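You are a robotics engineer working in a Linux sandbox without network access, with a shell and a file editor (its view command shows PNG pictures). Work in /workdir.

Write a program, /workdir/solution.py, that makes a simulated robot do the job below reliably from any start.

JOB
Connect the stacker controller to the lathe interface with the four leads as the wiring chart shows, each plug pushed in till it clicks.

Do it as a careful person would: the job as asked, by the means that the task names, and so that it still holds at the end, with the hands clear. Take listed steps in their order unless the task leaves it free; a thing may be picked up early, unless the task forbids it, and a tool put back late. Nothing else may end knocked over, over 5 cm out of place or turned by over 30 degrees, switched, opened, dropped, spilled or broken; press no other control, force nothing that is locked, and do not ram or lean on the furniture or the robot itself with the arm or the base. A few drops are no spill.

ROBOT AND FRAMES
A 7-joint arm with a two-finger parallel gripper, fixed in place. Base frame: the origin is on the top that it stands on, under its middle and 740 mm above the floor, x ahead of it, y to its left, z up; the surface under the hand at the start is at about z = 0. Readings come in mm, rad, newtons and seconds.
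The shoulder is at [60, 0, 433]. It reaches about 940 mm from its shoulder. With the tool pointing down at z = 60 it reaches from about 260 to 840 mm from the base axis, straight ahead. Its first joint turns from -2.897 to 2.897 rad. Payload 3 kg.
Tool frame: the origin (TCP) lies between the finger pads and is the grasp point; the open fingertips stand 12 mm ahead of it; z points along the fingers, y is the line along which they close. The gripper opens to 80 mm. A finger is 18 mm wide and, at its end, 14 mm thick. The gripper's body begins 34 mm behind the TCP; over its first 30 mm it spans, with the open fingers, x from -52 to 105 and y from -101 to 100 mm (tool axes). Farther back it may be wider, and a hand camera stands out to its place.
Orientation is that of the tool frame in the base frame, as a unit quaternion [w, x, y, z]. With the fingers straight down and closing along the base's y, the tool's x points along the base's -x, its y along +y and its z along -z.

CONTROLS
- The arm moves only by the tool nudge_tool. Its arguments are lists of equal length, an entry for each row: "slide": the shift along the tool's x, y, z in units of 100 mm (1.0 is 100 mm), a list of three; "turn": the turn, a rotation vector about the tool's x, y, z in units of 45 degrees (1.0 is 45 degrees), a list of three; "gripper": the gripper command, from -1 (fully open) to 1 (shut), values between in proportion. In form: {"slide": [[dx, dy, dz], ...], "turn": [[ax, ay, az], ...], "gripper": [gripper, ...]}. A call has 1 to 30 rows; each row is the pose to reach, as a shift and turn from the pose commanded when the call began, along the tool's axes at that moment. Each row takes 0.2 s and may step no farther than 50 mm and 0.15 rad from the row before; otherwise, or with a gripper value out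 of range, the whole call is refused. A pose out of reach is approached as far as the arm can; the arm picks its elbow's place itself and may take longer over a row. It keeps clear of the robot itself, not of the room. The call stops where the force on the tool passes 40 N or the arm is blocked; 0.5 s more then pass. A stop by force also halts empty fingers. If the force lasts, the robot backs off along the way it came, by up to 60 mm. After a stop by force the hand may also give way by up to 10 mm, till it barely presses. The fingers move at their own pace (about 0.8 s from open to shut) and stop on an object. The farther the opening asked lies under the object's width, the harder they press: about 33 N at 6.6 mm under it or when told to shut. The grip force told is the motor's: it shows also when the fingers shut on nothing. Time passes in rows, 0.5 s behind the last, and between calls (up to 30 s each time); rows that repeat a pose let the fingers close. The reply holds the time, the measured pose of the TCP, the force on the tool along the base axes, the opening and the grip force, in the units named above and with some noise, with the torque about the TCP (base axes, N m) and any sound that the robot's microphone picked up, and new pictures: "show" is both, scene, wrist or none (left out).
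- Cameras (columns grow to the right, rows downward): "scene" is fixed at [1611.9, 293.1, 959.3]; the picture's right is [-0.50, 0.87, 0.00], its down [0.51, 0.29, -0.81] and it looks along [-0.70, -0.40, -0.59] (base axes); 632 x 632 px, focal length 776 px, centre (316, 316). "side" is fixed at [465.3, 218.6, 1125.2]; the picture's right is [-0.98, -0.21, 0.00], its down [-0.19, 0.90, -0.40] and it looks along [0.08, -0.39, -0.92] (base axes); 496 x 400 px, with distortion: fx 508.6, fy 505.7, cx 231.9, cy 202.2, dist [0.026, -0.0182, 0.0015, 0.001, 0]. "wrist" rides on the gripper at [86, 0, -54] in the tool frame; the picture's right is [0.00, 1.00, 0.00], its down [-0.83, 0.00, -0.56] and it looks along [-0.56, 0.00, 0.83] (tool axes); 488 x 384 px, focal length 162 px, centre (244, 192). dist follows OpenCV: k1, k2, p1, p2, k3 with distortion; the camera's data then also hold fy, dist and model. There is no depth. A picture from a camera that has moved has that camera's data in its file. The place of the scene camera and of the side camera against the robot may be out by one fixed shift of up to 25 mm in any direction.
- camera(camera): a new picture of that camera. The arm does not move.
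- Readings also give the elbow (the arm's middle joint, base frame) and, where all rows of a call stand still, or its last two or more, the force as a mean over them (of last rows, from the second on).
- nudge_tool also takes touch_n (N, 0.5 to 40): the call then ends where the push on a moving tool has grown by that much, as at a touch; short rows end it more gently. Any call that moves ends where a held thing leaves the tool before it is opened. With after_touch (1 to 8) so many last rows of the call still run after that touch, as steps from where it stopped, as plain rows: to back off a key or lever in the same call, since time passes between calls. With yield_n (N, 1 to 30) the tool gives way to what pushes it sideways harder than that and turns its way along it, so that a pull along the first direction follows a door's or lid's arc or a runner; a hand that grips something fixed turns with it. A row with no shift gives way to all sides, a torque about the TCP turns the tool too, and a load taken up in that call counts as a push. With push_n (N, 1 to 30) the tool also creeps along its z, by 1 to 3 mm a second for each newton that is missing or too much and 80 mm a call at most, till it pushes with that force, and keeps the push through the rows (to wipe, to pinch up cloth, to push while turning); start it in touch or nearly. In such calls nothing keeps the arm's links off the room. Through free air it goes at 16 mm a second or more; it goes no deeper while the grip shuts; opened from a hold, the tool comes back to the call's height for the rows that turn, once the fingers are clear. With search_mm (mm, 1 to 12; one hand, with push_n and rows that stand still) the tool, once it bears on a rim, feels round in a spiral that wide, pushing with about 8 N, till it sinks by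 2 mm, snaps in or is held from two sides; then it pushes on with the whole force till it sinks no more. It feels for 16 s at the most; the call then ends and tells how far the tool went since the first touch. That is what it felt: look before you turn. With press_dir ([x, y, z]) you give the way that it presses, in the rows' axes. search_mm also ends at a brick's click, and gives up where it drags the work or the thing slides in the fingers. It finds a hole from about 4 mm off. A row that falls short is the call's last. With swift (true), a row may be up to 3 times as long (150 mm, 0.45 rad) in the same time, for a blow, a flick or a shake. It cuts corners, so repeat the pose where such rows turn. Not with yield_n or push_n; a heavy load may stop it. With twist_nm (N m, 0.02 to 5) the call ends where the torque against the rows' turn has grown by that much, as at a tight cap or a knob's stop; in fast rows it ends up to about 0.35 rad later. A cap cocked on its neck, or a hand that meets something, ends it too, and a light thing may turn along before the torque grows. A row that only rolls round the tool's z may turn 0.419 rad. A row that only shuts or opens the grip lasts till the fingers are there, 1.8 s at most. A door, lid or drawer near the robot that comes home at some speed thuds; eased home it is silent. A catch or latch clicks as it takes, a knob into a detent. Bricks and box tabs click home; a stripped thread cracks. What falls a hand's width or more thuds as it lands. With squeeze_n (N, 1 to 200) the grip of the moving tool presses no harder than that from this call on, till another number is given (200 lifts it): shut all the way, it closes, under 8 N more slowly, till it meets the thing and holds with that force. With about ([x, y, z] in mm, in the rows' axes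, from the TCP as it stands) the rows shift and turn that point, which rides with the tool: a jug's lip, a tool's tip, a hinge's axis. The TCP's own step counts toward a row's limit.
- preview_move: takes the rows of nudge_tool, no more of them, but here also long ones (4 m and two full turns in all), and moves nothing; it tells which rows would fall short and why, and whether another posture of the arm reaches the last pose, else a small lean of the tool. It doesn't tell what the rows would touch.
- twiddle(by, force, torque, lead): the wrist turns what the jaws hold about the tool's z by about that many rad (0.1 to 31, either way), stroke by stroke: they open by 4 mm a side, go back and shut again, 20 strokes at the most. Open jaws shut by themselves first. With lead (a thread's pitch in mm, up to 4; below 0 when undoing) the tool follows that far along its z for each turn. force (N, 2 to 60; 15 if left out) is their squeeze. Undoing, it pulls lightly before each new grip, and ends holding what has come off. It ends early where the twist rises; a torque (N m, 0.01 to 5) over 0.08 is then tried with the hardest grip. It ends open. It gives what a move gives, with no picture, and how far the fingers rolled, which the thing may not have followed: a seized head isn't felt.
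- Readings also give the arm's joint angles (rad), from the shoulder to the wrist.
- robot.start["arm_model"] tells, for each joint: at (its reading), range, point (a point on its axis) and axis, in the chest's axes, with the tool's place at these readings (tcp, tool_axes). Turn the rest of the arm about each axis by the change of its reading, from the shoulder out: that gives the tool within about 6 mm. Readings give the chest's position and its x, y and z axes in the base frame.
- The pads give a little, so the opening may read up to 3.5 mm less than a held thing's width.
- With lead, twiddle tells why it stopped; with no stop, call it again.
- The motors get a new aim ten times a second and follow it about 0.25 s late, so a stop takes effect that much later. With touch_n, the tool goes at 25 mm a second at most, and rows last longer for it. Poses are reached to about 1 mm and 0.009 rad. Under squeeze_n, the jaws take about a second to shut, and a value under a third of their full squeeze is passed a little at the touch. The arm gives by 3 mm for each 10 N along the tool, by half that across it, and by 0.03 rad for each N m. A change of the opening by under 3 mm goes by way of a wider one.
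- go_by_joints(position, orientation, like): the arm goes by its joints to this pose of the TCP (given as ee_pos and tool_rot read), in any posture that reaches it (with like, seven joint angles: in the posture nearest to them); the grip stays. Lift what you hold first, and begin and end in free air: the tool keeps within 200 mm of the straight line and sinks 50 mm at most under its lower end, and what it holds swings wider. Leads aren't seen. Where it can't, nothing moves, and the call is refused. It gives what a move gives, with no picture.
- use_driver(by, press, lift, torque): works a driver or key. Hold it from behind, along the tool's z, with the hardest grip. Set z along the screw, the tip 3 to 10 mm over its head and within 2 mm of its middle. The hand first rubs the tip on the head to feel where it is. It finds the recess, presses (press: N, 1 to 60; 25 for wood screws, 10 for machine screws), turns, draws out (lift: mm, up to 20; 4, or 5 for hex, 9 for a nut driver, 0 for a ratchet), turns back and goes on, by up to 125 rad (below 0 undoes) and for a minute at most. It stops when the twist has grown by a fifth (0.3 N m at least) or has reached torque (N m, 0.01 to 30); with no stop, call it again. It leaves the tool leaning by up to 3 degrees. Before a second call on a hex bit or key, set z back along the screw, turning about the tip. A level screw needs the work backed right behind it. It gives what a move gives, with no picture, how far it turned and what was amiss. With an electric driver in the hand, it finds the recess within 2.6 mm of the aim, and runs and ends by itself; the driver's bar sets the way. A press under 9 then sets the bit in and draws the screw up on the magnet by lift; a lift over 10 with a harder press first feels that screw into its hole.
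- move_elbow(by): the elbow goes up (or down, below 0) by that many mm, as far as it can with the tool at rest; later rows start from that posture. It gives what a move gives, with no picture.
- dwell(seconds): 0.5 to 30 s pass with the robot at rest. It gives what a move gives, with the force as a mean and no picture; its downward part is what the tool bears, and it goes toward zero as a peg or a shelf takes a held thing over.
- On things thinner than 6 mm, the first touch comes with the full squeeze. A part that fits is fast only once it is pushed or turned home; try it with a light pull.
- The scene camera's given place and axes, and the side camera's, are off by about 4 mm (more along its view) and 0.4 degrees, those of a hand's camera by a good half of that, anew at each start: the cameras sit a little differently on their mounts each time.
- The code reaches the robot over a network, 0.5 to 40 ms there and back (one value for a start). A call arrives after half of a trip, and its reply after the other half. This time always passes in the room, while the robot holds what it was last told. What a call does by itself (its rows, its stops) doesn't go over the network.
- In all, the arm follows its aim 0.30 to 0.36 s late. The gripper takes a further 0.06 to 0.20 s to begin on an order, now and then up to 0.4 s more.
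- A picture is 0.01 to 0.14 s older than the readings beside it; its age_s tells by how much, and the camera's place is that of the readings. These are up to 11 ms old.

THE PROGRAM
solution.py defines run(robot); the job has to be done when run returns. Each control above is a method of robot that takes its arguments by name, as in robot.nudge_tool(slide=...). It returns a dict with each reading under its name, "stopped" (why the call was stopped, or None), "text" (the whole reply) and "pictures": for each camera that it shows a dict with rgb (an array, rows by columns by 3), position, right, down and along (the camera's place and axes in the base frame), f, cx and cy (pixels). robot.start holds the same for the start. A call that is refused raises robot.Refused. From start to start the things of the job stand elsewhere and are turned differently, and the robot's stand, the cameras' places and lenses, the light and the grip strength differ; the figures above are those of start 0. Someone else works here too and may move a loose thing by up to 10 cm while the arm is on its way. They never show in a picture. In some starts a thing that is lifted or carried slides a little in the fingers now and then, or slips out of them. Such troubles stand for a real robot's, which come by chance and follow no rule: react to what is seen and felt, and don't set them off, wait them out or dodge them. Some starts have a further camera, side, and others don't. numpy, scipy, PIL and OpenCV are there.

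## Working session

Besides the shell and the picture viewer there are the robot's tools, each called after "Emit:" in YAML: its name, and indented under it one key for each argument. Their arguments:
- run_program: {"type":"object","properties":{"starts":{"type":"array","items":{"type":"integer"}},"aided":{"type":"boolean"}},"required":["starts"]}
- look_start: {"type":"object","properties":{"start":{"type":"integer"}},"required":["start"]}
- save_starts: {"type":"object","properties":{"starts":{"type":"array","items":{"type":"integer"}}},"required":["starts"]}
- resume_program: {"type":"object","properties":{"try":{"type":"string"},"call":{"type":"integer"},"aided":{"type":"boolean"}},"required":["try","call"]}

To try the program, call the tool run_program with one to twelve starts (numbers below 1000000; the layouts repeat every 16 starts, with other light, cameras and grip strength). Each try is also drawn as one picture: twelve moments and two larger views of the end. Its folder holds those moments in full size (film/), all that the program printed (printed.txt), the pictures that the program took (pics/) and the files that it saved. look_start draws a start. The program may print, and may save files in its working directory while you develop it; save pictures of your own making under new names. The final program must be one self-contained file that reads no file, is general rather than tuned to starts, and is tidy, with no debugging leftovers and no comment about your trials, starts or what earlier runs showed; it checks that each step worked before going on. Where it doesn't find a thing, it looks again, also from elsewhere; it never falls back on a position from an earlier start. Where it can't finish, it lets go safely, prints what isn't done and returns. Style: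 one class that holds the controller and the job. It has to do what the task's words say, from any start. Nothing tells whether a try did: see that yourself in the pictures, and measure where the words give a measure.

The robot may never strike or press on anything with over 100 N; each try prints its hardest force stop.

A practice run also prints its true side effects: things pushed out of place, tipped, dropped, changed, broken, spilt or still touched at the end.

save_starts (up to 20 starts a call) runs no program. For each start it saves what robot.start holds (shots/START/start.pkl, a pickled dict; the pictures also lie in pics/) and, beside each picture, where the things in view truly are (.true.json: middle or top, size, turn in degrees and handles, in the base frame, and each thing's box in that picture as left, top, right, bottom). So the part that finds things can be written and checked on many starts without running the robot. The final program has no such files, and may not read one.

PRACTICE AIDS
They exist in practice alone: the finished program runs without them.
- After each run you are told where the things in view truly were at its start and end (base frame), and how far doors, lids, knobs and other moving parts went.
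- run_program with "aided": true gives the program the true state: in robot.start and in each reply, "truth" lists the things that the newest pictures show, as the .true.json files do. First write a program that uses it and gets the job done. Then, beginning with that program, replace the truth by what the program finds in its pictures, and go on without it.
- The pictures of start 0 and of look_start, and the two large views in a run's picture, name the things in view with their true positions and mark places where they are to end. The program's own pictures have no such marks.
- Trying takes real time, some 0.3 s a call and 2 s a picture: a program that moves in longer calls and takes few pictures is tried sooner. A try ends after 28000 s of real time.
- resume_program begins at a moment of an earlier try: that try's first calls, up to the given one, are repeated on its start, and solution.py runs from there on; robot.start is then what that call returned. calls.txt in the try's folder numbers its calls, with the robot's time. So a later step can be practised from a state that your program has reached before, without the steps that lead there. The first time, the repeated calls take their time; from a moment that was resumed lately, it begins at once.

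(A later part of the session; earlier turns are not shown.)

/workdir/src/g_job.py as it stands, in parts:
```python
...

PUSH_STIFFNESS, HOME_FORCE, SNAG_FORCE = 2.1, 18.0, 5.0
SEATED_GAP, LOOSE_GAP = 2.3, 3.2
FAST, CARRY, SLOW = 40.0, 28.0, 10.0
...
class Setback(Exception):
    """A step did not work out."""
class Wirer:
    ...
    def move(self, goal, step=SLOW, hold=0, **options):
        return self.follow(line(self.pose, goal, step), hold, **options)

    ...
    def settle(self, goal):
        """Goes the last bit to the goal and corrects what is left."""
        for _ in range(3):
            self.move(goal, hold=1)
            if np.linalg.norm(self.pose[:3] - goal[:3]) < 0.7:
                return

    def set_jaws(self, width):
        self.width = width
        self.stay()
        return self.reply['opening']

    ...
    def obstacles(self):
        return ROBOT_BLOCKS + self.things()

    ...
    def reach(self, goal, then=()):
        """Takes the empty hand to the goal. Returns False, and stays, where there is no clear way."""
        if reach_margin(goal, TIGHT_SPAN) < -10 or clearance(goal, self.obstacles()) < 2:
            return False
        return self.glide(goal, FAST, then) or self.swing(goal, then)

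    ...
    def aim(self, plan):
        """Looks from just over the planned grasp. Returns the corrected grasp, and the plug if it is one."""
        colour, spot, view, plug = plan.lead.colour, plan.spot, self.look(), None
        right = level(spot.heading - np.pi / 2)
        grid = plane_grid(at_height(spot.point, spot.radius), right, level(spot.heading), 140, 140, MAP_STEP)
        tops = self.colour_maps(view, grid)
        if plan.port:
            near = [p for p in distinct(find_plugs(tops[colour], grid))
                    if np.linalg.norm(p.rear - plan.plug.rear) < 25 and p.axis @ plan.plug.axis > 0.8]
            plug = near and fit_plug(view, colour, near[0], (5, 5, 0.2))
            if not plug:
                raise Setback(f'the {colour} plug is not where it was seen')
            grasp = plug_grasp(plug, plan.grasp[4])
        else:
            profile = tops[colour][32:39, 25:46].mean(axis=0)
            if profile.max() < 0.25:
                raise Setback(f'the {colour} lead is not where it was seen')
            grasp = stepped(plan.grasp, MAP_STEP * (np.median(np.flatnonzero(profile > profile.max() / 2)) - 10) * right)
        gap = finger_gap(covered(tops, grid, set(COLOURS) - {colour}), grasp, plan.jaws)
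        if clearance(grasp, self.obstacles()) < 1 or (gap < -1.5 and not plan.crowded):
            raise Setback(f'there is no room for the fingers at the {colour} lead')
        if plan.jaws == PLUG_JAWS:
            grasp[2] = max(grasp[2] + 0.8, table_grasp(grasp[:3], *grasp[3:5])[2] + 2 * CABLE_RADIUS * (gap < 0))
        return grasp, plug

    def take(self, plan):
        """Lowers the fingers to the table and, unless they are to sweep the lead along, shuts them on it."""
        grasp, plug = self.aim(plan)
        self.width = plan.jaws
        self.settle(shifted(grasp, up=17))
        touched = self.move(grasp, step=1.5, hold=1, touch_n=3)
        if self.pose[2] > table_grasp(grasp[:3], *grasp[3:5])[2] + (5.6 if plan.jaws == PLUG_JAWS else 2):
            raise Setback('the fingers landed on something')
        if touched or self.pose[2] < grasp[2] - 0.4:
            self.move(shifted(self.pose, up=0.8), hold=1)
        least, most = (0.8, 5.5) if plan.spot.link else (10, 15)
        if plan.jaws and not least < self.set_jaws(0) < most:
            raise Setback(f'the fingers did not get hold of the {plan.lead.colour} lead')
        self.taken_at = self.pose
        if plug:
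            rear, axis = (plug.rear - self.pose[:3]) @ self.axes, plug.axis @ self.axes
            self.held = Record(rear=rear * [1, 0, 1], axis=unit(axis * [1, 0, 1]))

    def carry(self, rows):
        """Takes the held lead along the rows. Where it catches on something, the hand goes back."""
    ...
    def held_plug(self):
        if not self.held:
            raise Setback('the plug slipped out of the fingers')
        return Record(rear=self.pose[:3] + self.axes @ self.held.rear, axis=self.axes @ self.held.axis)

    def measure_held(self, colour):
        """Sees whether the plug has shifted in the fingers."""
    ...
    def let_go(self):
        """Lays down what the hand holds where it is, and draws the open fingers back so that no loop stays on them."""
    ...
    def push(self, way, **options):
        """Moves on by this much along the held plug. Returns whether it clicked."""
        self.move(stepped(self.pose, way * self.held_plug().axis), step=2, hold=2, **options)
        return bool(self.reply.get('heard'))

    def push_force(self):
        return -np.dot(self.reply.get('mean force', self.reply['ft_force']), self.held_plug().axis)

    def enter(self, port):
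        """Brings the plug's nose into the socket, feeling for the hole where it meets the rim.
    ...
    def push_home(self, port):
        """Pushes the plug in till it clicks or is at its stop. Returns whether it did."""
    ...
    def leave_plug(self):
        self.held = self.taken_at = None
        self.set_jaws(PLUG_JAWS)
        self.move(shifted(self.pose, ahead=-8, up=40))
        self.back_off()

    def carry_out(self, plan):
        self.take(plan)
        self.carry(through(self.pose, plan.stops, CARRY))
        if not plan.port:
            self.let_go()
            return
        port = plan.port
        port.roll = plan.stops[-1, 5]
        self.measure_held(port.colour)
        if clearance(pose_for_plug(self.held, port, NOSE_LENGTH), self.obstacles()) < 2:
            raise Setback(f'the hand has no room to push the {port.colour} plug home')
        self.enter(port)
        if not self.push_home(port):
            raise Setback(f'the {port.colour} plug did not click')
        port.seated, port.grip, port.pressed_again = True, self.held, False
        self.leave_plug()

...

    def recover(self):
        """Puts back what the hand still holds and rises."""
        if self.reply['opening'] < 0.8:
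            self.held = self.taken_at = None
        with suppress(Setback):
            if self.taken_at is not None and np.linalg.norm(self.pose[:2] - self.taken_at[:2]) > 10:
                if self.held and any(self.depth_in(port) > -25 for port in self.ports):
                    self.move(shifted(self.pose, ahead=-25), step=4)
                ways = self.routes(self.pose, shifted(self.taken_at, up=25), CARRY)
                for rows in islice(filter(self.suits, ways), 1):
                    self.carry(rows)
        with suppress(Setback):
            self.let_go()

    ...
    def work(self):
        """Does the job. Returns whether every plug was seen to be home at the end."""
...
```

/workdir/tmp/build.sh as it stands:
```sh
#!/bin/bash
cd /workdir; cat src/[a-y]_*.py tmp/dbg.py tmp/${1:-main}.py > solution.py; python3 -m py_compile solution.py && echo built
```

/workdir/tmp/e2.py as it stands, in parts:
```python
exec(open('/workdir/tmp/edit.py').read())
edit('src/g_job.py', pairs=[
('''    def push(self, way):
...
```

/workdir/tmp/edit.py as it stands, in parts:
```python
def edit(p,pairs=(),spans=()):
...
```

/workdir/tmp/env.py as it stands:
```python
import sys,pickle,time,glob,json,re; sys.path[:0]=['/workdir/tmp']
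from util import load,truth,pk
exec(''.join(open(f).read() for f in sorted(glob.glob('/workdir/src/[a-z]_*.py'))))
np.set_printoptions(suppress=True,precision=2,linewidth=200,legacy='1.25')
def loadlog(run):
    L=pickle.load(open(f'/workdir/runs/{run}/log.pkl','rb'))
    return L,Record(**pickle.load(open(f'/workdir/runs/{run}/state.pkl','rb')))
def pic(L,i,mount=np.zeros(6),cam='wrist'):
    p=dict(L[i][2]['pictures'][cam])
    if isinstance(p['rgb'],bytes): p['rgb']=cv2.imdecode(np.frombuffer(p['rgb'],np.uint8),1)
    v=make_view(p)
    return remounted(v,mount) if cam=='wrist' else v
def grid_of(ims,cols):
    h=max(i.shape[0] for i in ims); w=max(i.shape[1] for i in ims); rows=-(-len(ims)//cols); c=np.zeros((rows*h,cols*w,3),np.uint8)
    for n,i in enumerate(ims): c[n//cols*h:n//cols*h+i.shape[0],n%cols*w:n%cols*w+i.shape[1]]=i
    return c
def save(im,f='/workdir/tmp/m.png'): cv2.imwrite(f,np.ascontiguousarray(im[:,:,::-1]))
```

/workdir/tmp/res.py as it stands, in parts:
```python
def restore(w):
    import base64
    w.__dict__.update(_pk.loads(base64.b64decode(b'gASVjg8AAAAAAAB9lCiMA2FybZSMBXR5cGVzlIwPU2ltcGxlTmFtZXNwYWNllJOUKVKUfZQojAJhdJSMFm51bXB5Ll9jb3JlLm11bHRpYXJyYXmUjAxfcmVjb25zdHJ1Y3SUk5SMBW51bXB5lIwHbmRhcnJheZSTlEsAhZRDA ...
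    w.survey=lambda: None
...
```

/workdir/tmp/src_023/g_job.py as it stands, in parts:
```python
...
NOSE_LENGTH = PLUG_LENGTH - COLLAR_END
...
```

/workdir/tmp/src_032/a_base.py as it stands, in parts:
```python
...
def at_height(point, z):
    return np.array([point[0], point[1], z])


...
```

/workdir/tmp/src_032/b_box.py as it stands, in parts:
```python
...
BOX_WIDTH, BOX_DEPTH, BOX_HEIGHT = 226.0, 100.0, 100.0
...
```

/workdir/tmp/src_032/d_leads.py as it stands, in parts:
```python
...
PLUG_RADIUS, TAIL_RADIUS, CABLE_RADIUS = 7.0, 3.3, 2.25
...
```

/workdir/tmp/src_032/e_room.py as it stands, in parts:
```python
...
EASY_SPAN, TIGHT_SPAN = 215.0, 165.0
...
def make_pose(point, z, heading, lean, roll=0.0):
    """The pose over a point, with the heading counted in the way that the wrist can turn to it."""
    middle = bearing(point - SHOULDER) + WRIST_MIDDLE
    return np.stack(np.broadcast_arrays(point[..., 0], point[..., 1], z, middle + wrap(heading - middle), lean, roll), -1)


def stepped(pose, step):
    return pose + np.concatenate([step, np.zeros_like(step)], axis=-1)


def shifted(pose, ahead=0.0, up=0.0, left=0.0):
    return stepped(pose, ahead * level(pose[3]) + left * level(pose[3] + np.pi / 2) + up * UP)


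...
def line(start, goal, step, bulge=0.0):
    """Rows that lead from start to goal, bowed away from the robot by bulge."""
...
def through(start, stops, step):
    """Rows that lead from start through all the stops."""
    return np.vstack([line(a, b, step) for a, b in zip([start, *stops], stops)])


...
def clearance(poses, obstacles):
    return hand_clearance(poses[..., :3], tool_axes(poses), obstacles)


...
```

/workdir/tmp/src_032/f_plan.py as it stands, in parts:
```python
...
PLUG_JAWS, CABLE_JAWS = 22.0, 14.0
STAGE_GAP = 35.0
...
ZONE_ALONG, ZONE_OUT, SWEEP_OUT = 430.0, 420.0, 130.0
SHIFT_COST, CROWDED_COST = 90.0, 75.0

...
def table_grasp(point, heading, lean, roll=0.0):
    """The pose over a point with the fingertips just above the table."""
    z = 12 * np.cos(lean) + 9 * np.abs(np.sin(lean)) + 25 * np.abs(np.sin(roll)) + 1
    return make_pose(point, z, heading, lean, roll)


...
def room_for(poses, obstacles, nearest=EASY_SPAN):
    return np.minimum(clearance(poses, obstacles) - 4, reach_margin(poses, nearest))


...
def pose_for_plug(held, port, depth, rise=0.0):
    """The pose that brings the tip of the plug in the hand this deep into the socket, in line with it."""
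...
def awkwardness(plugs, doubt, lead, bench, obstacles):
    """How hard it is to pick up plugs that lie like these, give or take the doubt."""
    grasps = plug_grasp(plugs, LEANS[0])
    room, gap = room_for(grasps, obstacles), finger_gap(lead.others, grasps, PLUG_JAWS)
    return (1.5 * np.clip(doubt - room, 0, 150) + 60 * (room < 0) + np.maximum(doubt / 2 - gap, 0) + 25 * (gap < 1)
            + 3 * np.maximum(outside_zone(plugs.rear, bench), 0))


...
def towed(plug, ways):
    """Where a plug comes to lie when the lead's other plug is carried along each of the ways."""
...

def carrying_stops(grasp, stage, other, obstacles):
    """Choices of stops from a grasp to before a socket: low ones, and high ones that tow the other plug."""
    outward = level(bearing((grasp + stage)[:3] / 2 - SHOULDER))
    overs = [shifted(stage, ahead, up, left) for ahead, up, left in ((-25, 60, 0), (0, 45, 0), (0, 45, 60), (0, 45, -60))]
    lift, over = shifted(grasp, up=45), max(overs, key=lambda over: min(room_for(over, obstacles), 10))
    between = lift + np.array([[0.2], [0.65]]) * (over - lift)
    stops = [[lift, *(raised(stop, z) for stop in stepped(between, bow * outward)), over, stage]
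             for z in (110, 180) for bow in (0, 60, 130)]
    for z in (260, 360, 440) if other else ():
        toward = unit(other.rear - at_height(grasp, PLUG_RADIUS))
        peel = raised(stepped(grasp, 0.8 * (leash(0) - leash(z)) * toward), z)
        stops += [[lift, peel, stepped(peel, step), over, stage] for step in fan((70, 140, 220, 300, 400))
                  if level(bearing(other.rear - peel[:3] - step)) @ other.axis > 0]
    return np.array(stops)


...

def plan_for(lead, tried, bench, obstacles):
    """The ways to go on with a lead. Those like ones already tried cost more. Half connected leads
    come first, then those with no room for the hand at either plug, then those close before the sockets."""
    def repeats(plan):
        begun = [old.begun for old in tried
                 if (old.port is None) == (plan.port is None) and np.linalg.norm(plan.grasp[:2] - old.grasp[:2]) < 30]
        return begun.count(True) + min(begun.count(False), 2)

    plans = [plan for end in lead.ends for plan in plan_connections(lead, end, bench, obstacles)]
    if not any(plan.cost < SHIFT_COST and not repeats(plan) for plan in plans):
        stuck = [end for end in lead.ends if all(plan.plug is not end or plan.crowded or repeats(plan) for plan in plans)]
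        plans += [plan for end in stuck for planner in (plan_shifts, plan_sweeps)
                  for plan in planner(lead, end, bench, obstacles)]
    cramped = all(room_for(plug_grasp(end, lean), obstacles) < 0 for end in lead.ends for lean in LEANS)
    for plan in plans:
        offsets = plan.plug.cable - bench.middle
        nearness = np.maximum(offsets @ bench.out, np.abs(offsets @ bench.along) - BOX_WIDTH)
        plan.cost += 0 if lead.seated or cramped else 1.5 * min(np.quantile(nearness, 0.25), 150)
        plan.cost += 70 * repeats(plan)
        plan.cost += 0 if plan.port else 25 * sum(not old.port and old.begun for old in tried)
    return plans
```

View /workdir/tmp/m.png

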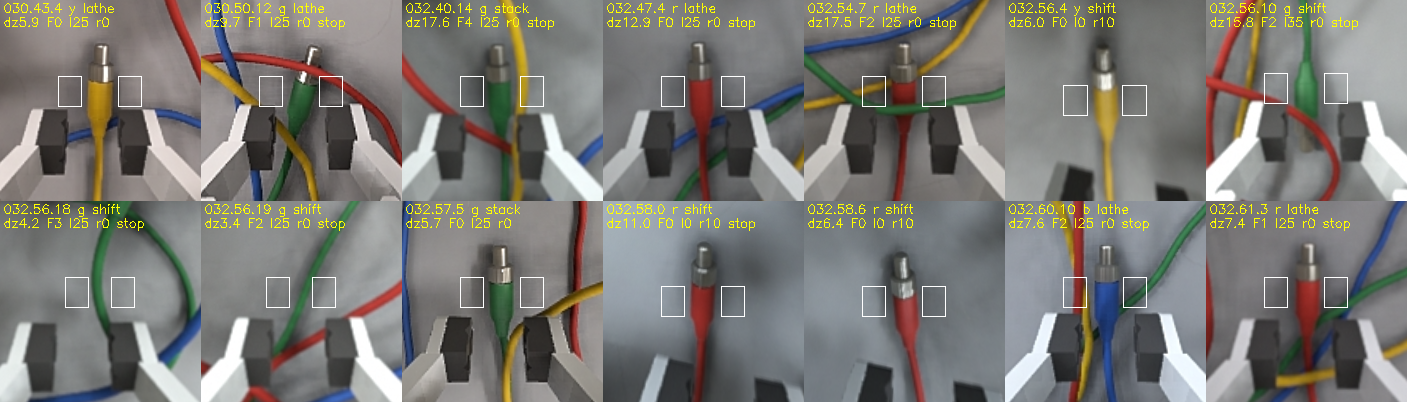

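```bash
cd /workdir && for s in 58 56; do grep -B7 -A4 '^! take the fingers landed' runs/032_start$s/log.txt | cut -c1-210 | head -27; echo; done; grep -B7 -A1 '^! take the fingers landed' runs/032_start57/log.txt runs/030_start43/log.txt -h | cut -c1-210; grep -B14 -A12 'did not click' runs/032_start52/log.txt | cut -c1-210
```

```text
   #23 nudge 12  t 54.8 [68.5, -229.4, 57.5] F [0.1, 0.3, -0.4] w 22.1 j [-1.4  0.5  0.1  2.7  1.8  0.1 -2.4]  
@ PLAN 1 red shift cost 153 [  67.3 -230.    17.3  135.     0.    10. ] top 82
> take
   #24 camera pic 24
   #25 nudge 4  t 56.3 [64.9, -230.7, 34.4] F [0.8, -0.9, -0.3] w 22.1 j [-1.3  0.6 -0.   2.7  2.   0.2 -2.5]  
   #26 nudge 2  t 57.3 [66.7, -231.0, 35.6] F [-0.7, -0.2, -0.4] w 22.1 j [-1.3  0.6  0.   2.7  1.9  0.2 -2.5]  
   #27 nudge 13 {'touch_n': 3} t 59.9 [67.5, -231.0, 24.0] F [0.4, 0.4, 0.2] w 22.1 j [-1.3  0.7 -0.   2.6  2.   0.2 -2.5]  stopped in row 10: the force on the tool changed by as much as was ask
! take the fingers landed on something
! plan the fingers landed on something
> recover
   #28 nudge 6  t 61.7 [61.8, -236.2, 73.3] F [0.2, 0.3, -0.1] w 22.1 j [-1.4  0.5  0.1  2.8  1.7  0.1 -2.2]  
> see_leads
--
= see_leads [{colour=red seated=[{colour=red side=lathe hole=[ 169.8 -451.3   50. ] facing=0.78 roll=0.00 seated=True pressed_again=False}] ends=[{rear=[ 449.  -571.9    7. ] axis=<-75.0,0.0> seen=True}]}, {col
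   #132 nudge 15  t 347.1 [453.0, -591.3, 57.6] F [-0.9, 0.2, 0.0] w 22.1 j [-1.   1.1  0.1  1.3 -0.4  0.8 -2.6]  
@ PLAN 13 red shift cost 143 [ 454.  -590.3   17.3  285.     0.    10. ] top 82
> take
   #133 camera pic 133
   #134 nudge 4  t 348.6 [453.6, -590.4, 35.2] F [0.5, 0.2, 0.2] w 22.1 j [-1.   1.2  0.1  1.3 -0.4  0.8 -2.6]  
   #135 nudge 13 {'touch_n': 3} t 351.8 [455.2, -590.3, 19.4] F [-0.1, -0.3, 0.0] w 22.1 j [-1.   1.2  0.1  1.2 -0.4  0.8 -2.6]  
! take the fingers landed on something
! plan the fingers landed on something
> recover
   #136 nudge 6  t 353.6 [463.1, -587.7, 68.9] F [-0.3, 0.4, 0.7] w 22.1 j [-1.   1.1  0.1  1.3 -0.4  0.8 -2.6]  
> see_leads

   #106 nudge 18  t 320.5 [750.1, -301.4, 58.6] F [0.3, 0.2, -0.3] w 21.4 j [-0.8  1.3  0.7  1.1 -1.   1.  -2.9]  
@ PLAN 9 yellow shift cost 127 [ 750.2 -299.3   17.3  352.5    0.    10. ] top 82
> take
   #107 camera pic 107
   #108 nudge 4  t 322.0 [750.3, -300.2, 34.8] F [0.0, 0.4, 0.2] w 21.4 j [-0.8  1.4  0.6  1.  -1.   1.  -3. ]  
   #109 nudge 2  t 323.0 [750.4, -299.0, 35.1] F [0.4, 0.6, -0.7] w 21.4 j [-0.8  1.4  0.6  1.  -1.   1.  -2.9]  
   #110 nudge 13 {'touch_n': 3} t 326.3 [749.6, -299.5, 19.0] F [0.2, -0.2, 0.3] w 21.4 j [-0.7  1.4  0.6  1.  -1.   1.  -3. ]  
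! take the fingers landed on something
! plan the fingers landed on something
> recover
   #111 nudge 5  t 327.9 [751.2, -291.1, 67.3] F [0.4, -0.2, 0.5] w 21.4 j [-0.8  1.3  0.7  1.1 -1.1  1.  -2.9]  
> see_leads
--
@ PLAN 21 green shift cost 186 [ 514.3 -209.8   16.   202.5   35.     0. ] top 81
> take
   #240 camera pic 240
   #241 nudge 3  t 650.5 [515.6, -211.6, 37.8] F [-0.7, 0.8, -0.2] w 22.1 j [-0.5  0.9  0.1  1.9 -0.6  1.  -0.2]  
   #242 nudge 2  t 651.5 [514.3, -211.6, 37.9] F [-0.1, 0.2, -0.3] w 22.1 j [-0.5  0.9  0.1  1.9 -0.6  1.  -0.3]  
   #243 nudge 2  t 652.6 [514.8, -210.1, 37.2] F [-0.2, -0.7, 0.5] w 22.1 j [-0.5  0.9  0.1  1.9 -0.6  1.  -0.2]  
   #244 nudge 13 {'touch_n': 3} t 654.5 [514.8, -210.6, 31.8] F [-0.5, -0.5, 2.2] w 22.3 j [-0.5  0.9  0.1  1.9 -0.6  1.  -0.2]  stopped in row 7: the force on the tool changed by as much as was aske
! take the fingers landed on something
! plan the fingers landed on something
> recover
   #245 nudge 6  t 656.4 [540.1, -200.3, 72.7] F [-0.5, 0.2, -0.5] w 21.8 j [-0.4  0.8  0.2  1.8 -0.6  1.1 -0.3]  
> see_leads
--
@ PLAN 37 green shift cost 189 [ 236.5 -253.7   15.7  286.    25.     0. ] top 81

   #122 nudge 19  t 290.5 [589.0, -153.7, 55.3] F [0.7, -0.2, -0.5] w 22.1 j [-0.7  0.9  0.3  1.9 -2.5 -0.  -1.2]  
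@ PLAN 11 green stacker cost 99 [ 589.6 -155.2   15.7  359.9   25.     0. ] top 119
> take
   #123 camera pic 123
= fit_plug {rear=[ 571.5 -155.5    7. ] axis=<1.5,0.0>} (0.1s)
   #124 nudge 3  t 291.9 [590.9, -155.1, 37.4] F [0.8, -0.9, 0.1] w 22.1 j [-0.7  1.   0.3  1.8 -2.5 -0.  -1.3]  
   #125 nudge 13 {'touch_n': 3} t 295.1 [590.9, -155.4, 21.4] F [0.0, -0.9, 0.3] w 22.3 j [-0.7  1.   0.3  1.8 -2.5 -0.  -1.3]  
! take the fingers landed on something
! plan the fingers landed on something
--
@ PLAN 9 yellow lathe cost 95 [539.3 -69.2  15.7 247.5  25.    0. ] top 119
> take
   #106 camera pic 106
= fit_plug {rear=[546.4 -51.    7. ] axis=<-114.5,0.0>} (0.1s)
   #107 nudge 3  t 354.0 [538.0, -68.1, 36.7] F [0.4, 0.6, 0.1] w 22.0 j [-0.   0.7 -0.   2.1 -0.8  0.5 -0.5]  
   #108 nudge 2  t 355.1 [538.7, -68.7, 37.5] F [-0.4, -0.4, -0.4] w 22.0 j [-0.   0.7 -0.1  2.2 -0.8  0.5 -0.5]  
   #109 nudge 13 {'touch_n': 3} t 358.4 [538.1, -68.1, 21.6] F [-0.1, -0.5, 0.2] w 22.0 j [-0.   0.8 -0.1  2.1 -0.8  0.5 -0.5]  
! take the fingers landed on something
! plan the fingers landed on something
= depth_in 2.84 (0.0s)
= depth_in 2.84 (0.0s)
= depth_in 2.84 (0.0s)
> push_home
= depth_in 2.84 (0.0s)
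= push_force 3.22 (0.0s)
   #54 nudge 11  t 140.4 [560.4, -375.0, 58.2] F [-8.6, 25.2, 5.5] w 12.6 j [-1.1  0.9  0.5  1.8 -1.5  0.6 -1.1]  
= depth_in 7.70 (0.0s)
= push_force 26.61 (0.0s)
   #55 nudge 5  t 142.0 [560.3, -377.1, 58.0] F [-10.9, 31.3, 7.6] w 12.6 j [-1.1  1.   0.5  1.8 -1.5  0.7 -1.1]  
= push_force 32.17 (0.0s)
   #56 nudge 10  t 144.7 [560.0, -377.5, 58.2] F [0.4, 3.0, -1.5] w 12.6 j [-1.1  1.   0.5  1.8 -1.5  0.7 -1.1]  
= depth_in 10.27 (0.0s)
= push_home False (0.0s)
! plan the yellow plug did not click
> recover
= depth_in 10.27 (0.0s)
   #57 nudge 7  t 146.7 [559.6, -353.9, 59.2] F [0.4, 0.4, 0.1] w 12.6 j [-1.   0.9  0.5  1.9 -1.5  0.7 -1. ]  
   #58 nudge 14 {'touch_n': 5.0} t 154.1 [647.4, -337.2, 140.1] F [0.1, -0.9, -0.3] w 12.6 j [-1.2  0.9  0.6  1.8 -1.5  0.4 -1.9]  
   #59 nudge 14 {'touch_n': 5.0} t 161.1 [700.5, -327.2, 41.5] F [0.5, 0.2, -0.2] w 12.6 j [-1.1  1.3  0.7  1.5 -1.3  0.3 -2.8]  
   #60 nudge 7 {'touch_n': 3} t 163.1 [701.0, -328.0, 21.8] F [-0.1, 0.6, 0.6] w 12.6 j [-1.1  1.4  0.7  1.4 -1.3  0.3 -2.8]  stopped in row 7: the force on the tool changed by as much as was aske
   #61 nudge 3  t 164.8 [700.9, -328.0, 21.8] F [-1.3, 0.3, 0.1] w 21.4 j [-1.1  1.4  0.7  1.4 -1.3  0.3 -2.8]  
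   #62 nudge 6  t 166.6 [680.3, -325.0, 66.8] F [0.2, 0.3, 0.3] w 21.4 j [-1.2  1.2  0.7  1.6 -1.3  0.3 -2.7]  
> see_leads
   #63 nudge 17  t 170.6 [531.3, -89.7, 214.6] F [0.7, 0.2, -0.6] w 21.4 j [-0.9  0.3  0.9  2.4 -1.1  0.8 -0.8]  
   #64 camera pic 64
   #65 nudge 9  t 173.1 [356.2, -223.7, 214.2] F [-1.0, 1.1, 0.7] w 21.4 j [-1.3 -0.   0.6  2.8 -1.4  0.4 -0.9]  
```

```bash
cd /workdir && cat tmp/mkres.py; cat tmp/res.py | head -30; grep -E '^@|^!' runs/032_start60/log.txt | cut -c1-150; grep -h "pop" runs/0[23]*/log.txt | cut -c1-200 | head
```

```text
# mkres.py run call body_file -> tmp/res.py : restores the Wirer's state as of that call
exec(open('/workdir/tmp/env.py').read())
import base64
run,call=sys.argv[1],int(sys.argv[2]); L,S=loadlog(run); EV=pickle.load(open(f'/workdir/runs/{run}/ev.pkl','rb'))
ends=[e.at if e.kind!='look' else e.pics[0] for e in EV][1:]+[len(L)]
for p in S.ports:
    p.seated=any(e.kind==p.side and e.colour==p.colour and not e.err and e.at<call for e in EV if e.kind!='look')
    if getattr(p,'grip',None) is None:
        T=tool_axes(np.array([0,0,0,0,LEANS[0],0])); p.grip=Record(rear=np.array([-18.5,0,-9.3])@T,axis=T[0].copy())
    p.pressed_again=False; p.roll=getattr(p,'roll',0.)
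d={k:getattr(S,k) for k in 'arm mount boxes chart bench ports'.split()}
open('/workdir/tmp/res.py','w').write("def restore(w):\n    import base64\n    w.__dict__.update(_pk.loads(base64.b64decode(%r)))\n    w.survey=lambda: None\n"%base64.b64encode(pickle.dumps(d))+open(sys.argv[3]).read())
print([(p.colour,p.side) for p in S.ports if p.seated])
def restore(w):
    import base64
    w.__dict__.update(_pk.loads(base64.b64decode(b'gASVjg8AAAAAAAB9lCiMA2FybZSMBXR5cGVzlIwPU2ltcGxlTmFtZXNwYWNllJOUKVKUfZQojAJhdJSMFm51bXB5Ll9jb3JlLm11bHRpYXJyYXmUjAxfcmVjb25zdHJ1Y3SUk5SMBW51bXB5lIwHbmRhcnJheZSTlEsAhZRDAWKUh5RSlChLAUsHhZRoC4wFZHR5cGWUk5SMAmY4lImIh5RSlChLA4wBPJROTk5K/////0r/////SwB0lGKJQzgd5ssLsI/OP+IGfH4YIcC/mWTkLOxppz8NbJVgcfgEQGEyVTAqqYM/H/RsVn2u5D9gWWlSCrrRP5R0lGKMBmxpbWl0c5RoCmgNSwCFlGgPh5RSlChLAUsCSweGlGgXiENw2UKQgxLmBsDZQpCDEuYGQIWZtn9lpfu/hZm2f2Wl+z/ZQpCDEuYGwNlCkIMS5gZA5bM8D+7Ouj/PoKF/gksIQNlCkIMS5gbA2UKQgxLmBkCuu3mqQ27iv+cAwRw9/ghAA30iT5IuDcCvCP63kp0AQJR0lGKMBnBvaW50c5RoCmgNSwCFlGgPh5RSlChLAUsHSwOGlGgXiUOoMzMzMzPzTUDc+X5qvHSzP2ZmZmZmDntAMzMzMzPzTUDc+X5qvHSzP2ZmZmZmDntAXMR3YtZLNUAgtYmT+50iwDMzMzMzU4dAYB+duvL5WEBSuB6F61ErQGZmZmZmpodAUWuad5wYeEBbd/NUh9xXQGZmZmZmPn9AUWuad5wYeEBbd/NUh9xXQGZmZmZmPn9AlGWIY11ifUBfJLTlXNpdQGZmZmZmjnhAlHSUYowEYXhlc5RoCmgNSwCFlGgPh5RSlChLAUsHSwOGlGgXiUOoAAAAAAAAAAAAAAAAAAAAAAAAAAAAAPA/SJbnFSI5zr9I1bd1XRjvPwAAAAAAAAAActgtMINCv79IZJYFq1yev1ny9nQRv+8/xY2YqKHr0b91uScEKbjuP3n5yUqKwXe/pSNFiwaK4j86P9wWTwPFP5oF5DVNjOm/lD51XpZy0b8Bl5lPtMnuPwAAAAAAAAAAAAAAAAAAAAAAAAAAAAAAAAAAAAAAAPC/lHSUYowDdGNwlGgKaA1LAIWUaA+HlFKUKEsBSwOFlGgXiUMYlGWIY11ifUBfJLTlXNpdQGZmZmZmTnJAlHSUYowEdG9vbJRoCmgNSwCFlGgPh5RSlChLAUsDSwOGlGgXiENIlTWglP//77+Sy39Iv31NPwAAAAAAAAAAkst/SL99TT+VNaCU///vPwAAAAAAAAAAAAAAAAAAAAAAAAAAAAAAAAAAAAAAAPC/lHSUYnVijAVtb3VudJRoCmgNSwCFlGgPh5RSlChLAUsGhZRoF4lDMAHmEiCsAf6/5GeIVwNQ2T8x71QLW43AP2t9LaRt91i/6RFpn27pdb8VM/lEI6ggP5R0lGKMBWJveGVzlF2UKGgEKVKUfZQojAZtaWRkbGWUaApoDUsAhZRoD4eUUpQoSwFLA4WUaBeJQxg2bczSK6VzQHKk8tw6Y2/AfomFi7r+SECUdJRijAZmYWNpbmeUaAiMBnNjYWxhcpSTlGgUjAJmOJSJiIeUUpQoSwNoGE5OTkr/////Sv////9LAHSUYkMI2BMAlucf+T+UhpRSlIwFcGl0Y2iUaFNoVkMIhejmSBsBSUCUhpRSlHViaAQpUpR9lChoSmgKaA1LAIWUaA+HlFKUKEsBSwOFlGgXiUMY5gXdwKFCgkDlc+zWrV9vwLpvQiL+AUlAlHSUYmhRaFNoVkMIJIuYgC4c+T+UhpRSlGhbaFNoVkMI4qCE193+SECUhpRSlHViZYwFY2hhcnSUaAQpUpR9lCiMBXNjb3JllGhTaBSMAmY0lImIh5RSlChLA2gYTk5OSv////9K/////0sAdJRiQwROcXg/lIaUUpRoUWhTaFZDCKKJo83D0Pk/lIaUUpSMBGZvb3SUaAp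oDUsAhZRoD4eUUpQoSwFLA4WUaBeJQxhAniHVm3KNQBbG9yy6sHfAAAAAAAAAAACUdJRidWKMBWJlbmNolGgEKVKUfZQoaEpoCmgNSwCFlGgPh5RSlChLAUsDhZRoF4lDGIE8Q6o3FXxALIzvWXRhb8AAAAAAAAAAAJR0lGKMBWFsb25nlGgKaA1LAIWUaA+HlFKUKEsBSwOFlGgXiUMYMW2p0v//7z/7ocqt9u46PwAAAAAAAAAAlHSUYowDb3V0lGgKaA1LAIWUaA+HlFKUKEsBSwOFlGgXiUMYAeR1bUeCTz/1FcwH///vPwAAAAAAAAAAlHSUYnVijAVwb3J0c5RdlChoBClSlH2UKIwGY29sb3VylIwGeWVsbG93lIwEc2lkZZSMB3N0YWNrZXKUjARob2xllGgKaA1LAIWUaA+HlFKUKEsBSwOFlGgXiUMYlOGmZYaahEAZSG6zE2NvwLpvQiL+AUlAlHSUYmhRaGmMBHJvbGyUaFNoVkMIAAAAAAAAAACUhpRSlIwGc2VhdGVklIiMBGdyaXCUaAQpUpR9lCiMBHJlYXKUaApoDUsAhZRoD4eUUpQoSwFLA4WUaBeJQxhOibutL640wI2hwAHoJ7g/BWEZ2vES5j+UdJRijARheGlzlGgKaA1LAIWUaA+HlFKUKEsBSwOFlGgXiUMYuyNrcOj57D9WcC8Kew87P2fJDJtDKNs/lHSUYowFc2lnaHSUaApoDUsAhZRoD4eUUpQoSwFLA4WUaBeJQxgI5KeooCX+PwAAAAAAAACA6MbeKiCg+r+UdJRidWKMDXByZXNzZWRfYWdhaW6UiXViaAQpUpR9lChonWieaJ+MBWxhdGhllGihaApoDUsAhZRoD4eUUpQoSwFLA4WUaBeJQxhy0vuDPTV1QDR8tLyiY2/AfomFi7r+SECUdJRiaFFoWmioaFNoVkMIAAAAAAAAAACUhpRSlGisiGitaAQpUpR9lChosGgKaA1LAIWUaA+HlFKUKEsBSwOFlGgXiUMYqFAKMYicNcCvxWnH8UW5P+ZDGUhm4bk/lHSUYmi3aApoDUsAhZRoD4eUUpQoSwFLA4WUaBeJQxhyZ1rJJfPsPynoJlm2jzA/KIN9yAtF2z+UdJRiaL5oCmgNSwCFlGgPh5RSlChLAUsDhZRoF4lDGC91s1Z42/0/AAAAAAAAAIDcWFM/sNf5v5R0lGJ1YmjFiXViaAQpUpR9lChonYwEYmx1ZZRon2igaKFoCmgNSwCFlGgPh5RSlChLAUsDhZRoF4lDGHWkdaKYCoNAoboXy89gb8C6b0Ii/gFJQJR0lGJoUWhpaKhoU2hWQwgAAAAAAAAAAJSGlFKUaKyIaK1oBClSlH2UKGiwaApoDUsAhZRoD4eUUpQoSwFLA4WUaBeJQxgmkqur5Ro0wBUp0MW52rg/xC7+P46H8T+UdJRiaLdoCmgNSwCFlGgPh5RSlChLAUsDhZRoF4lDGB25mcPsEe0/5LmzWihAQT+2PoMc08DaP5R0lGJovmgKaA1LAIWUaA+HlFKUKEsBSwOFlGgXiUMYr8cepwUI/j8AAAAAAAAAgKJu9nfV/Pq/lHSUYnViaMWJdWJoBClSlH2UKGidaOhon2jIaKFoCmgNSwCFlGgPh5RSlChLAUsDhZRoF4lDGAR7fH7t6W1ALB2tPQNib8B+iYWLuv5IQJR0lGJoUWhaaKhoU2hWQwg5nVKiRt/BP5SGlFKUaKyIaK1oBClSlH2UKGiwaApoDUsAhZRoD4eUUpQoSwFLA4WUaBeJQxgxXo97zLs1wIjktYOFcLc/GhqojPSQiD+UdJRiaLdoCmgNSwCFlGgPh5RSlChLAUsDhZRoF4lDGOvCqwjE/ew/dS9wNkyzMD+JVfkPxxfbP5R0lGJovmgKaA1LAIWUaA+HlFKUKEsBSwOFlGgXiUMY+9NRKVG6/T8AAAAAAAAAgLI6cmpQ0/m/lHSUYnViaMWJdWJoBClSlH2UKGidjANyZWSUaJ9ooGihaApoDUsAhZRoD4eUUpQoSwFLA4WUaBeJQxhXZ0TfqnqBQCktweKLXm/Aum9CIv4BSUCUdJRiaFFoaWioaFNoVkMIAAAAAAAAAACUhpRSlGisiGitaAQpUpR9lChosGgKaA1LAIWUaA+HlFKUKEsBSwOFlGgXiUMYHAle5qsVNcBxPdpynQm2P2FdqFtjyvY/lHSUYmi3aApoDUsAhZRoD4eUUpQoSwFLA4WUaBeJQxhQv03bGgDtP4V76oAH70E/N1RFg8AN2z+UdJRiaL5oCmgNSwCFlGgPh5RSlChLAUsDhZRoF4lDGHkRW3F1XP4/AAAAAAAAAIAPgwXZiT37v5R0lGJ1YmjFiXViaAQpUpR9lChonWonAQAAaJ9oyGi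haApoDUsAhZRoD4eUUpQoSwFLA4WUaBeJQxjqnFrmYFV4QLgrOHxyZG/AfomFi7r+SECUdJRiaFFoWmioaFNoVkMIAAAAAAAAAACUhpRSlGisiGitaAQpUpR9lChosGgKaA1LAIWUaA+HlFKUKEsBSwOFlGgXiUMYCzt8WH/LMcCOL3PAraO3P4Cr89QvH9s/lHSUYmi3aApoDUsAhZRoD4eUUpQoSwFLA4WUaBeJQxiO52XL+g/tP48vhUYHhzE/ium55UbJ2j+UdJRiaL5oCmgNSwCFlGgPh5RSlChLAUsDhZRoF4lDGM2sHoLweP4/AAAAAAAAAIDqnPKsCeX7v5R0lGJ1YmjFiXViaAQpUpR9lChonYwFZ3JlZW6UaJ9ooGihaApoDUsAhZRoD4eUUpQoSwFLA4WUaBeJQxhxVCY4etV/QLGfavpHXG/Aum9CIv4BSUCUdJRiaFFoaWioRwAAAAAAAAAAaKyJaK1oBClSlH2UKGiwaApoDUsAhZRoD4eUUpQoSwFLA4WUaFaJQxhELvp3cbI0wAAAAAAAAAAAqnhOsfWG4z+UdJRiaLdoCmgNSwCFlGgPh5RSlChLAUsDhZRoVolDGGfXLTB5AO0/AAAAAAAAAABTmDd3LQzbP5R0lGJ1YmjFiXViaAQpUpR9lChonWpmAQAAaJ9oyGihaApoDUsAhZRoD4eUUpQoSwFLA4WUaBeJQxj6B50hGhVyQLDMMP3SYm/AfomFi7r+SECUdJRiaFFoWmioRwAAAAAAAAAAaKyJaK1oBClSlH2UKGiwaApoDUsAhZRoD4eUUpQoSwFLA4WUaFaJQxhELvp3cbI0wAAAAAAAAAAAqnhOsfWG4z+UdJRiaLdoCmgNSwCFlGgPh5RSlChLAUsDhZRoVolDGGfXLTB5AO0/AAAAAAAAAABTmDd3LQzbP5R0lGJ1YmjFiXViZXUu')))
    w.survey=lambda: None
def main(w):
    restore(w)
    globals()['MOST_STEPS'] = 12
    print(w.work(), sum(p.seated for p in w.ports))
@ PLAN 1 yellow stacker cost 187 [ 784.2 -220.6   15.7  360.    25.     0. ] top 119
@ PLAN 3 yellow lathe cost 102 [ 216.2 -228.5   15.7  172.5   25.     0. ] top 119
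@ PLAN 5 red stacker cost 239 [ 844.3 -160.8   16.   367.5   35.     0. ] top 260
@ PLAN 7 red lathe cost 98 [ 508.  -189.8   15.7  225.    25.     0. ] top 119
! push_home the arm fell short: stopped in row 8: the held thing left the tool; the commanded pose is now the measured one
! plan the arm fell short: stopped in row 8: the held thing left the tool; the commanded pose is now the measured one
@ PLAN 9 red shift cost 146 [ 373.2 -275.7   16.   254.5   35.     0. ] top 81
! take the red lead is not where it was seen
! plan the red lead is not where it was seen
@ PLAN 11 red shift cost 238 [ 373.2 -275.7   16.   254.5   35.     0. ] top 81
! take the red lead is not where it was seen
! plan the red lead is not where it was seen
@ PLAN 13 red shift cost 210 [ 390.8 -234.7   15.7  262.    25.     0. ] top 81
@ PLAN 15 red lathe cost 9 [389.2 -47.5  15.7 277.5  25.    0. ] top 119
! take the red plug is not where it was seen
! plan the red plug is not where it was seen
@ PLAN 17 red lathe cost 10 [401.6  -9.5  15.7 255.   25.    0. ] top 119
@ PLAN 19 blue stacker cost 258 [ 674.3 -116.7   15.7  367.5   25.     0. ] top 260
@ PLAN 21 blue lathe cost 100 [ 414.1 -163.8   15.7  217.5   25.     0. ] top 110
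! take the fingers landed on something
! plan the fingers landed on something
@ PLAN 23 blue shift cost 105 [ 462.8 -100.3   13.   228.5    0.     0. ] top 78
@ PLAN 25 blue lathe cost 9 [386.2 -93.9  15.7 210.   25.    0. ] top 110
@ PLAN 27 green stacker cost 261 [ 702.3 -168.6   15.7  360.    25.     0. ] top 260
@ PLAN 29 green lathe cost 7 [ 335.9 -115.6   15.7  232.5   25.     0. ] top 119
```

```bash
cd /workdir && cat > tmp/e3.py <<'E'
exec(open('/workdir/tmp/edit.py').read())
edit('src/f_plan.py', pairs=[
('SHIFT_COST, CROWDED_COST = 90.0, 75.0', 'SHIFT_COST, CROWDED_COST, REDO_COST = 90.0, 75.0, 290.0'),
('''def carrying_stops(grasp, stage, other, obstacles):
''','''def pose_over(stage, obstacles):
    """The pose from which the hand comes down before a socket."""
    overs = [shifted(stage, ahead, up, left) for ahead, up, left in ((-25, 60, 0), (0, 45, 0), (0, 45, 60), (0, 45, -60))]
    return max(overs, key=lambda over: min(room_for(over, obstacles), 10))


def carrying_stops(grasp, stage, other, obstacles):
'''),
('''    overs = [shifted(stage, ahead, up, left) for ahead, up, left in ((-25, 60, 0), (0, 45, 0), (0, 45, 60), (0, 45, -60))]
    lift, over = shifted(grasp, up=45), max(overs, key=lambda over: min(room_for(over, obstacles), 10))
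''','''    lift, over = shifted(grasp, up=45), pose_over(stage, obstacles)
'''),
('''def plan_for(lead, tried, bench, obstacles):
''','''def plan_redoing(lead, port, bench, obstacles):
    """Ways to pull the lead's plug out of this port, tow its free end from under the others and plug it in again."""
    grasp, stage = (pose_for_plug(port.grip, port, depth) for depth in (NOSE_LENGTH, -STAGE_GAP))
    over, plans = pose_over(stage, obstacles), []
    buried = Record(rear=at_height(bench.middle + 100 * bench.out, PLUG_RADIUS), axis=bench.along)
    for along, out, z in product((-100, 50, 200), (420, 340), (440, 360)):
        high = make_pose(bench.middle + along * bench.along + out * bench.out, z, *stage[3:5])
        stops = np.array([stage, over, high, over, stage])
        way = line(over, high, 20)
        if room_for(way, obstacles, TIGHT_SPAN).min() > 0:
            plug = towed(buried, way[None])
            cost = REDO_COST + awkwardness(plug, 60, lead, bench, obstacles)[0] / 4
            cost += 0.2 * max(300 - (plug.rear[0] - bench.middle) @ bench.out, 0)
            plans.append(Record(lead=lead, plug=None, grasp=grasp, port=port, stops=stops, cost=cost))
    return plans


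def plan_for(lead, tried, bench, obstacles):
'''),
('''                  for plan in planner(lead, end, bench, obstacles)]
''','''                  for plan in planner(lead, end, bench, obstacles)]
        plans += [plan for port in lead.seated for plan in plan_redoing(lead, port, bench, obstacles)]
'''),
('''        offsets = plan.plug.cable - bench.middle
        nearness = np.maximum(offsets @ bench.out, np.abs(offsets @ bench.along) - BOX_WIDTH)
        plan.cost += 0 if lead.seated or cramped else 1.5 * min(np.quantile(nearness, 0.25), 150)
''','''        if not (lead.seated or cramped):
            offsets = plan.plug.cable - bench.middle
            nearness = np.maximum(offsets @ bench.out, np.abs(offsets @ bench.along) - BOX_WIDTH)
            plan.cost += 1.5 * min(np.quantile(nearness, 0.25), 150)
''')])
edit('src/g_job.py', pairs=[
('PUSH_STIFFNESS, HOME_FORCE, SNAG_FORCE = 2.1, 18.0, 5.0', 'PUSH_STIFFNESS, SIDE_STIFFNESS = 2.1, 7.0\nHOME_FORCE, SNAG_FORCE = 18.0, 5.0'),
("grasp[2] = max(grasp[2] + 0.8, table_grasp(grasp[:3], *grasp[3:5])[2] + 2 * CABLE_RADIUS * (gap < 0))",
 "grasp[2] += 2 * CABLE_RADIUS if gap < 0 else 0.8"),
("        if self.pose[2] > table_grasp(grasp[:3], *grasp[3:5])[2] + (5.6 if plan.jaws == PLUG_JAWS else 2):",
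 "        if touched and self.pose[2] > plan.grasp[2] + (5.6 if plan.jaws == PLUG_JAWS else 2):"),
('''        """Moves on by this much along the held plug. Returns whether it clicked."""
        self.move(stepped(self.pose, way * self.held_plug().axis), step=2, hold=2, **options)
''','''        """Moves on by this much along the held plug, giving way to a load from the side. Returns whether it clicked."""
        axis = self.held_plug().axis
        aside = (self.force() + self.push_force() * axis) / SIDE_STIFFNESS
        self.move(stepped(self.pose, way * axis + aside), step=2, hold=2, **options)
'''),
('''    def push_force(self):
        return -np.dot(self.reply.get('mean force', self.reply['ft_force']), self.held_plug().axis)
''','''    def force(self):
        return np.array(self.reply.get('mean force', self.reply['ft_force']))

    def push_force(self):
        return -self.force() @ self.held_plug().axis
'''),
], spans=[
('    def carry_out(self, plan):', '    def recover(self):', '''    def plug_in(self, port):
        """Puts the held plug into its socket. One that slips out of the fingers in there is looked at next."""
        self.measure_held(port.colour)
        if clearance(pose_for_plug(self.held, port, NOSE_LENGTH), self.obstacles()) < 2:
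            raise Setback(f'the hand has no room to push the {port.colour} plug home')
        self.enter(port)
        port.grip, port.pressed_again = self.held, False
        try:
            port.seated = self.push_home(port)
        finally:
            if not self.held:
                port.seated = self.tugged = True
        if not port.seated:
            raise Setback(f'the {port.colour} plug did not click')
        self.leave_plug()

    def grip_in_socket(self, port, grasp):
        self.settle(shifted(grasp, up=20))
        if self.move(grasp, step=4, hold=1, touch_n=4) or not 10 < self.set_jaws(0) < 15:
            raise Setback(f'the fingers did not get hold of the {port.colour} plug in its socket')
        self.held = port.grip

    def unplug(self, port, grasp):
        """Pulls the plug straight out. Should it have to be laid down, that is to be in the open."""
        self.grip_in_socket(port, grasp)
        self.tugged = True
        self.push(-2 * NOSE_LENGTH)
        port.seated = False
        self.taken_at = table_grasp(self.bench.middle + 260 * self.bench.out, *self.pose[3:5])

    def carry_out(self, plan):
        if plan.plug:
            self.take(plan)
        else:
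            self.unplug(plan.port, plan.grasp)
        self.carry(through(self.pose, plan.stops, CARRY))
        if plan.port:
            plan.port.roll = plan.stops[-1, 5]
            self.plug_in(plan.port)
        else:
            self.let_go()

    def press_again(self, port, gap):
        """Takes hold of a plug that stands this far out of its socket and pushes it home."""
        grasp = pose_for_plug(port.grip, port, NOSE_LENGTH - gap)
        above = shifted(grasp, ahead=-8, up=40)
        if not self.reach(above, then=through(above, [grasp, shifted(grasp, ahead=gap + NOSE_LENGTH)], SLOW)):
            raise Setback(f'the hand cannot get to the {port.colour} plug in its socket')
        self.grip_in_socket(port, grasp)
        port.pressed_again = True
        self.push_home(port)
        self.leave_plug()

''')])
E
python3 tmp/e3.py && grep -n "grasp\[2\]" src/g_job.py; sed -n '/^@ PLAN 39/,$p' runs/032_start56/log.txt | grep -E '#' | head -16 | cut -c1-150; python3 tmp/why.py 032_start56 20 14
```

```text
371:            grasp[2] += 2 * CABLE_RADIUS if gap < 0 else 0.8
380:        if touched and self.pose[2] > plan.grasp[2] + (5.6 if plan.jaws == PLUG_JAWS else 2):
382:        if touched or self.pose[2] < grasp[2] - 0.4:
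   #459 camera pic 459
   #460 nudge 4  t 1195.6 [455.7, -238.5, 33.0] F [0.2, 0.0, 0.0] w 13.7 j [-0.7  0.7  0.1  2.2 -1.3  0.5 -0.4]  
   #461 nudge 13 {'touch_n': 3} t 1198.6 [455.8, -239.4, 19.1] F [0.3, -0.4, 2.1] w 13.7 j [-0.6  0.8  0.1  2.2 -1.3  0.5 -0.4]  stopped in row 13: th
   #462 nudge 5  t 1200.3 [466.0, -221.8, 64.6] F [0.2, 0.3, -0.2] w 13.6 j [-0.6  0.6  0.2  2.3 -1.2  0.6 -0.5]  
   #463 nudge 11  t 1203.2 [579.2, -37.8, 215.1] F [-0.2, -0.1, -0.8] w 21.6 j [-0.5  0.4  0.5  2.2 -1.   0.8 -0.8]  
   #464 camera pic 464
   #465 nudge 8  t 1205.4 [421.8, -83.6, 214.2] F [-0.1, -0.6, -0.2] w 21.6 j [-0.6 -0.   0.4  2.8 -1.   0.6 -0.8]  
   #466 camera pic 466
   #467 nudge 22  t 1211.2 [139.8, 361.0, 158.2] F [-0.5, 0.3, -0.2] w 21.6 j [ 0.4  0.5  0.9  2.4 -0.6  1.   0.3]  
   #468 camera pic 468
   #469 nudge 22  t 1217.3 [419.3, -84.1, 216.2] F [-0.3, 0.1, -0.1] w 21.6 j [-0.5 -0.   0.4  2.8 -1.   0.6 -0.8]  
   #470 camera pic 470
   #471 nudge 8  t 1219.5 [579.2, -38.5, 213.4] F [-0.5, -0.3, 0.2] w 21.6 j [-0.5  0.4  0.5  2.2 -1.   0.8 -0.8]  
   #472 camera pic 472
   #473 preview_move would fall short: row 16, 19, 20, 21, 22, 23, 24, 25, 26, 27, 28, 29, 30 (row 16: joint 2, 4 at its end (1 is at the shoulder); s
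   #474 preview_move would fall short: row 16, 17, 18, 19, 20, 21, 22, 23, 24, 25, 26, 27, 28, 29, 30 (row 16: joint 4 at its end (1 is at the shoulde
green [((-290, 514), 114, False, 25, [-49, -32, 58, -50, -32, 58])]
    C 290 (-160, 20) lean 25 -> (199, 420) roll 0 440 [-0.7  0.5 -0.3  2.5 -2.6  0.2  0. ]
    C 294 (-160, 20) lean 25 -> (49, 420) roll 0 440 None
    C 317 (-160, 20) lean 25 -> (199, 340) roll 0 440 [-0.7  0.5 -0.3  2.5 -2.6  0.2  0. ]
    C 324 (-160, 20) lean 25 -> (49, 340) roll 0 440 None
    C 325 (-160, 20) lean 25 -> (199, 420) roll 0 360 [-1.1  0.4  0.   2.5 -2.4  0.3 -0.3]
    C 344 (-160, 20) lean 25 -> (49, 420) roll 0 360 None
    C 357 (-160, 20) lean 25 -> (199, 340) roll 0 360 [-1.5  0.4  0.3  2.6 -2.3  0.4 -0.5]
    C 391 (-160, 20) lean 25 -> (49, 340) roll 0 360 [-0.7  0.5 -0.3  2.5 -2.6  0.2  0. ]
```

```bash
cd /workdir && cat > tmp/body.py <<'E'
def main(w):
    restore(w)
    globals()['MOST_STEPS'] = 10
    print(w.work(), sum(p.seated for p in w.ports))
E
python3 tmp/mkres.py 032_start56 462 tmp/body.py && tmp/build.sh res; sed -n 460,464p runs/032_start56/calls.txt | cut -c1-150
```

```text
[('yellow', 'stacker'), ('yellow', 'lathe'), ('blue', 'stacker'), ('blue', 'lathe'), ('red', 'stacker'), ('red', 'lathe'), ('green', 'lathe')]
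built
460 1195.6 s nudge_tool
461 1198.6 s nudge_tool
462 1200.3 s nudge_tool
463 1203.2 s nudge_tool
464 1203.2 s camera
```

Emit:
resume_program:
  try: "032_start56"
  call: 462

```text
start 56: the program ran to its end; ended at 1408 s after 74 calls; force stops 0; side effects: none; picture: runs/033_start56/film.png
truly, at the start (base frame, mm): yellow lead middle [472.0, -287.0, 3.0]; yellow plug middle [756.0, -301.0, 7.0], turned -93.0 degrees; yellow plug middle [189.0, -290.0, 7.0], turned -89.0 degrees; blue lead middle [472.0, -58.0, 3.0]; blue plug middle [752.0, -113.0, 7.0], turned -100.0 degrees; blue plug middle [193.0, -4.0, 7.0], turned -100.0 degrees; red lead middle [327.0, -278.0, 5.0]; red plug middle [552.0, -131.0, 7.0], turned -42.0 degrees; red plug middle [52.0, -314.0, 7.0], turned -88.0 degrees; green lead middle [318.0, -225.0, 3.0]; green plug middle [602.0, -241.0, 7.0], turned -92.0 degrees; green plug middle [34.0, -211.0, 7.0], turned -92.0 degrees
truly, at the end (base frame, mm): yellow lead middle [437.0, -210.0, 23.0]; yellow plug middle [610.0, -335.0, 50.0], turned -130.0 degrees; yellow plug middle [290.0, -335.0, 50.0], turned 179.0 degrees; blue lead middle [378.0, -220.0, 22.0]; blue plug middle [560.0, -335.0, 49.0], turned -80.0 degrees; blue plug middle [190.0, -335.0, 50.0], turned 31.0 degrees; red lead middle [476.0, -226.0, 25.0]; red plug middle [510.0, -335.0, 49.0], turned 0.0 degrees; red plug middle [340.0, -335.0, 50.0], turned 46.0 degrees; green lead middle [325.0, -201.0, 23.0]; green plug middle [460.0, -335.0, 50.0], turned 179.0 degrees; green plug middle [240.0, -334.0, 49.0], turned 65.0 degrees
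True 8
real 185 calls 74
```

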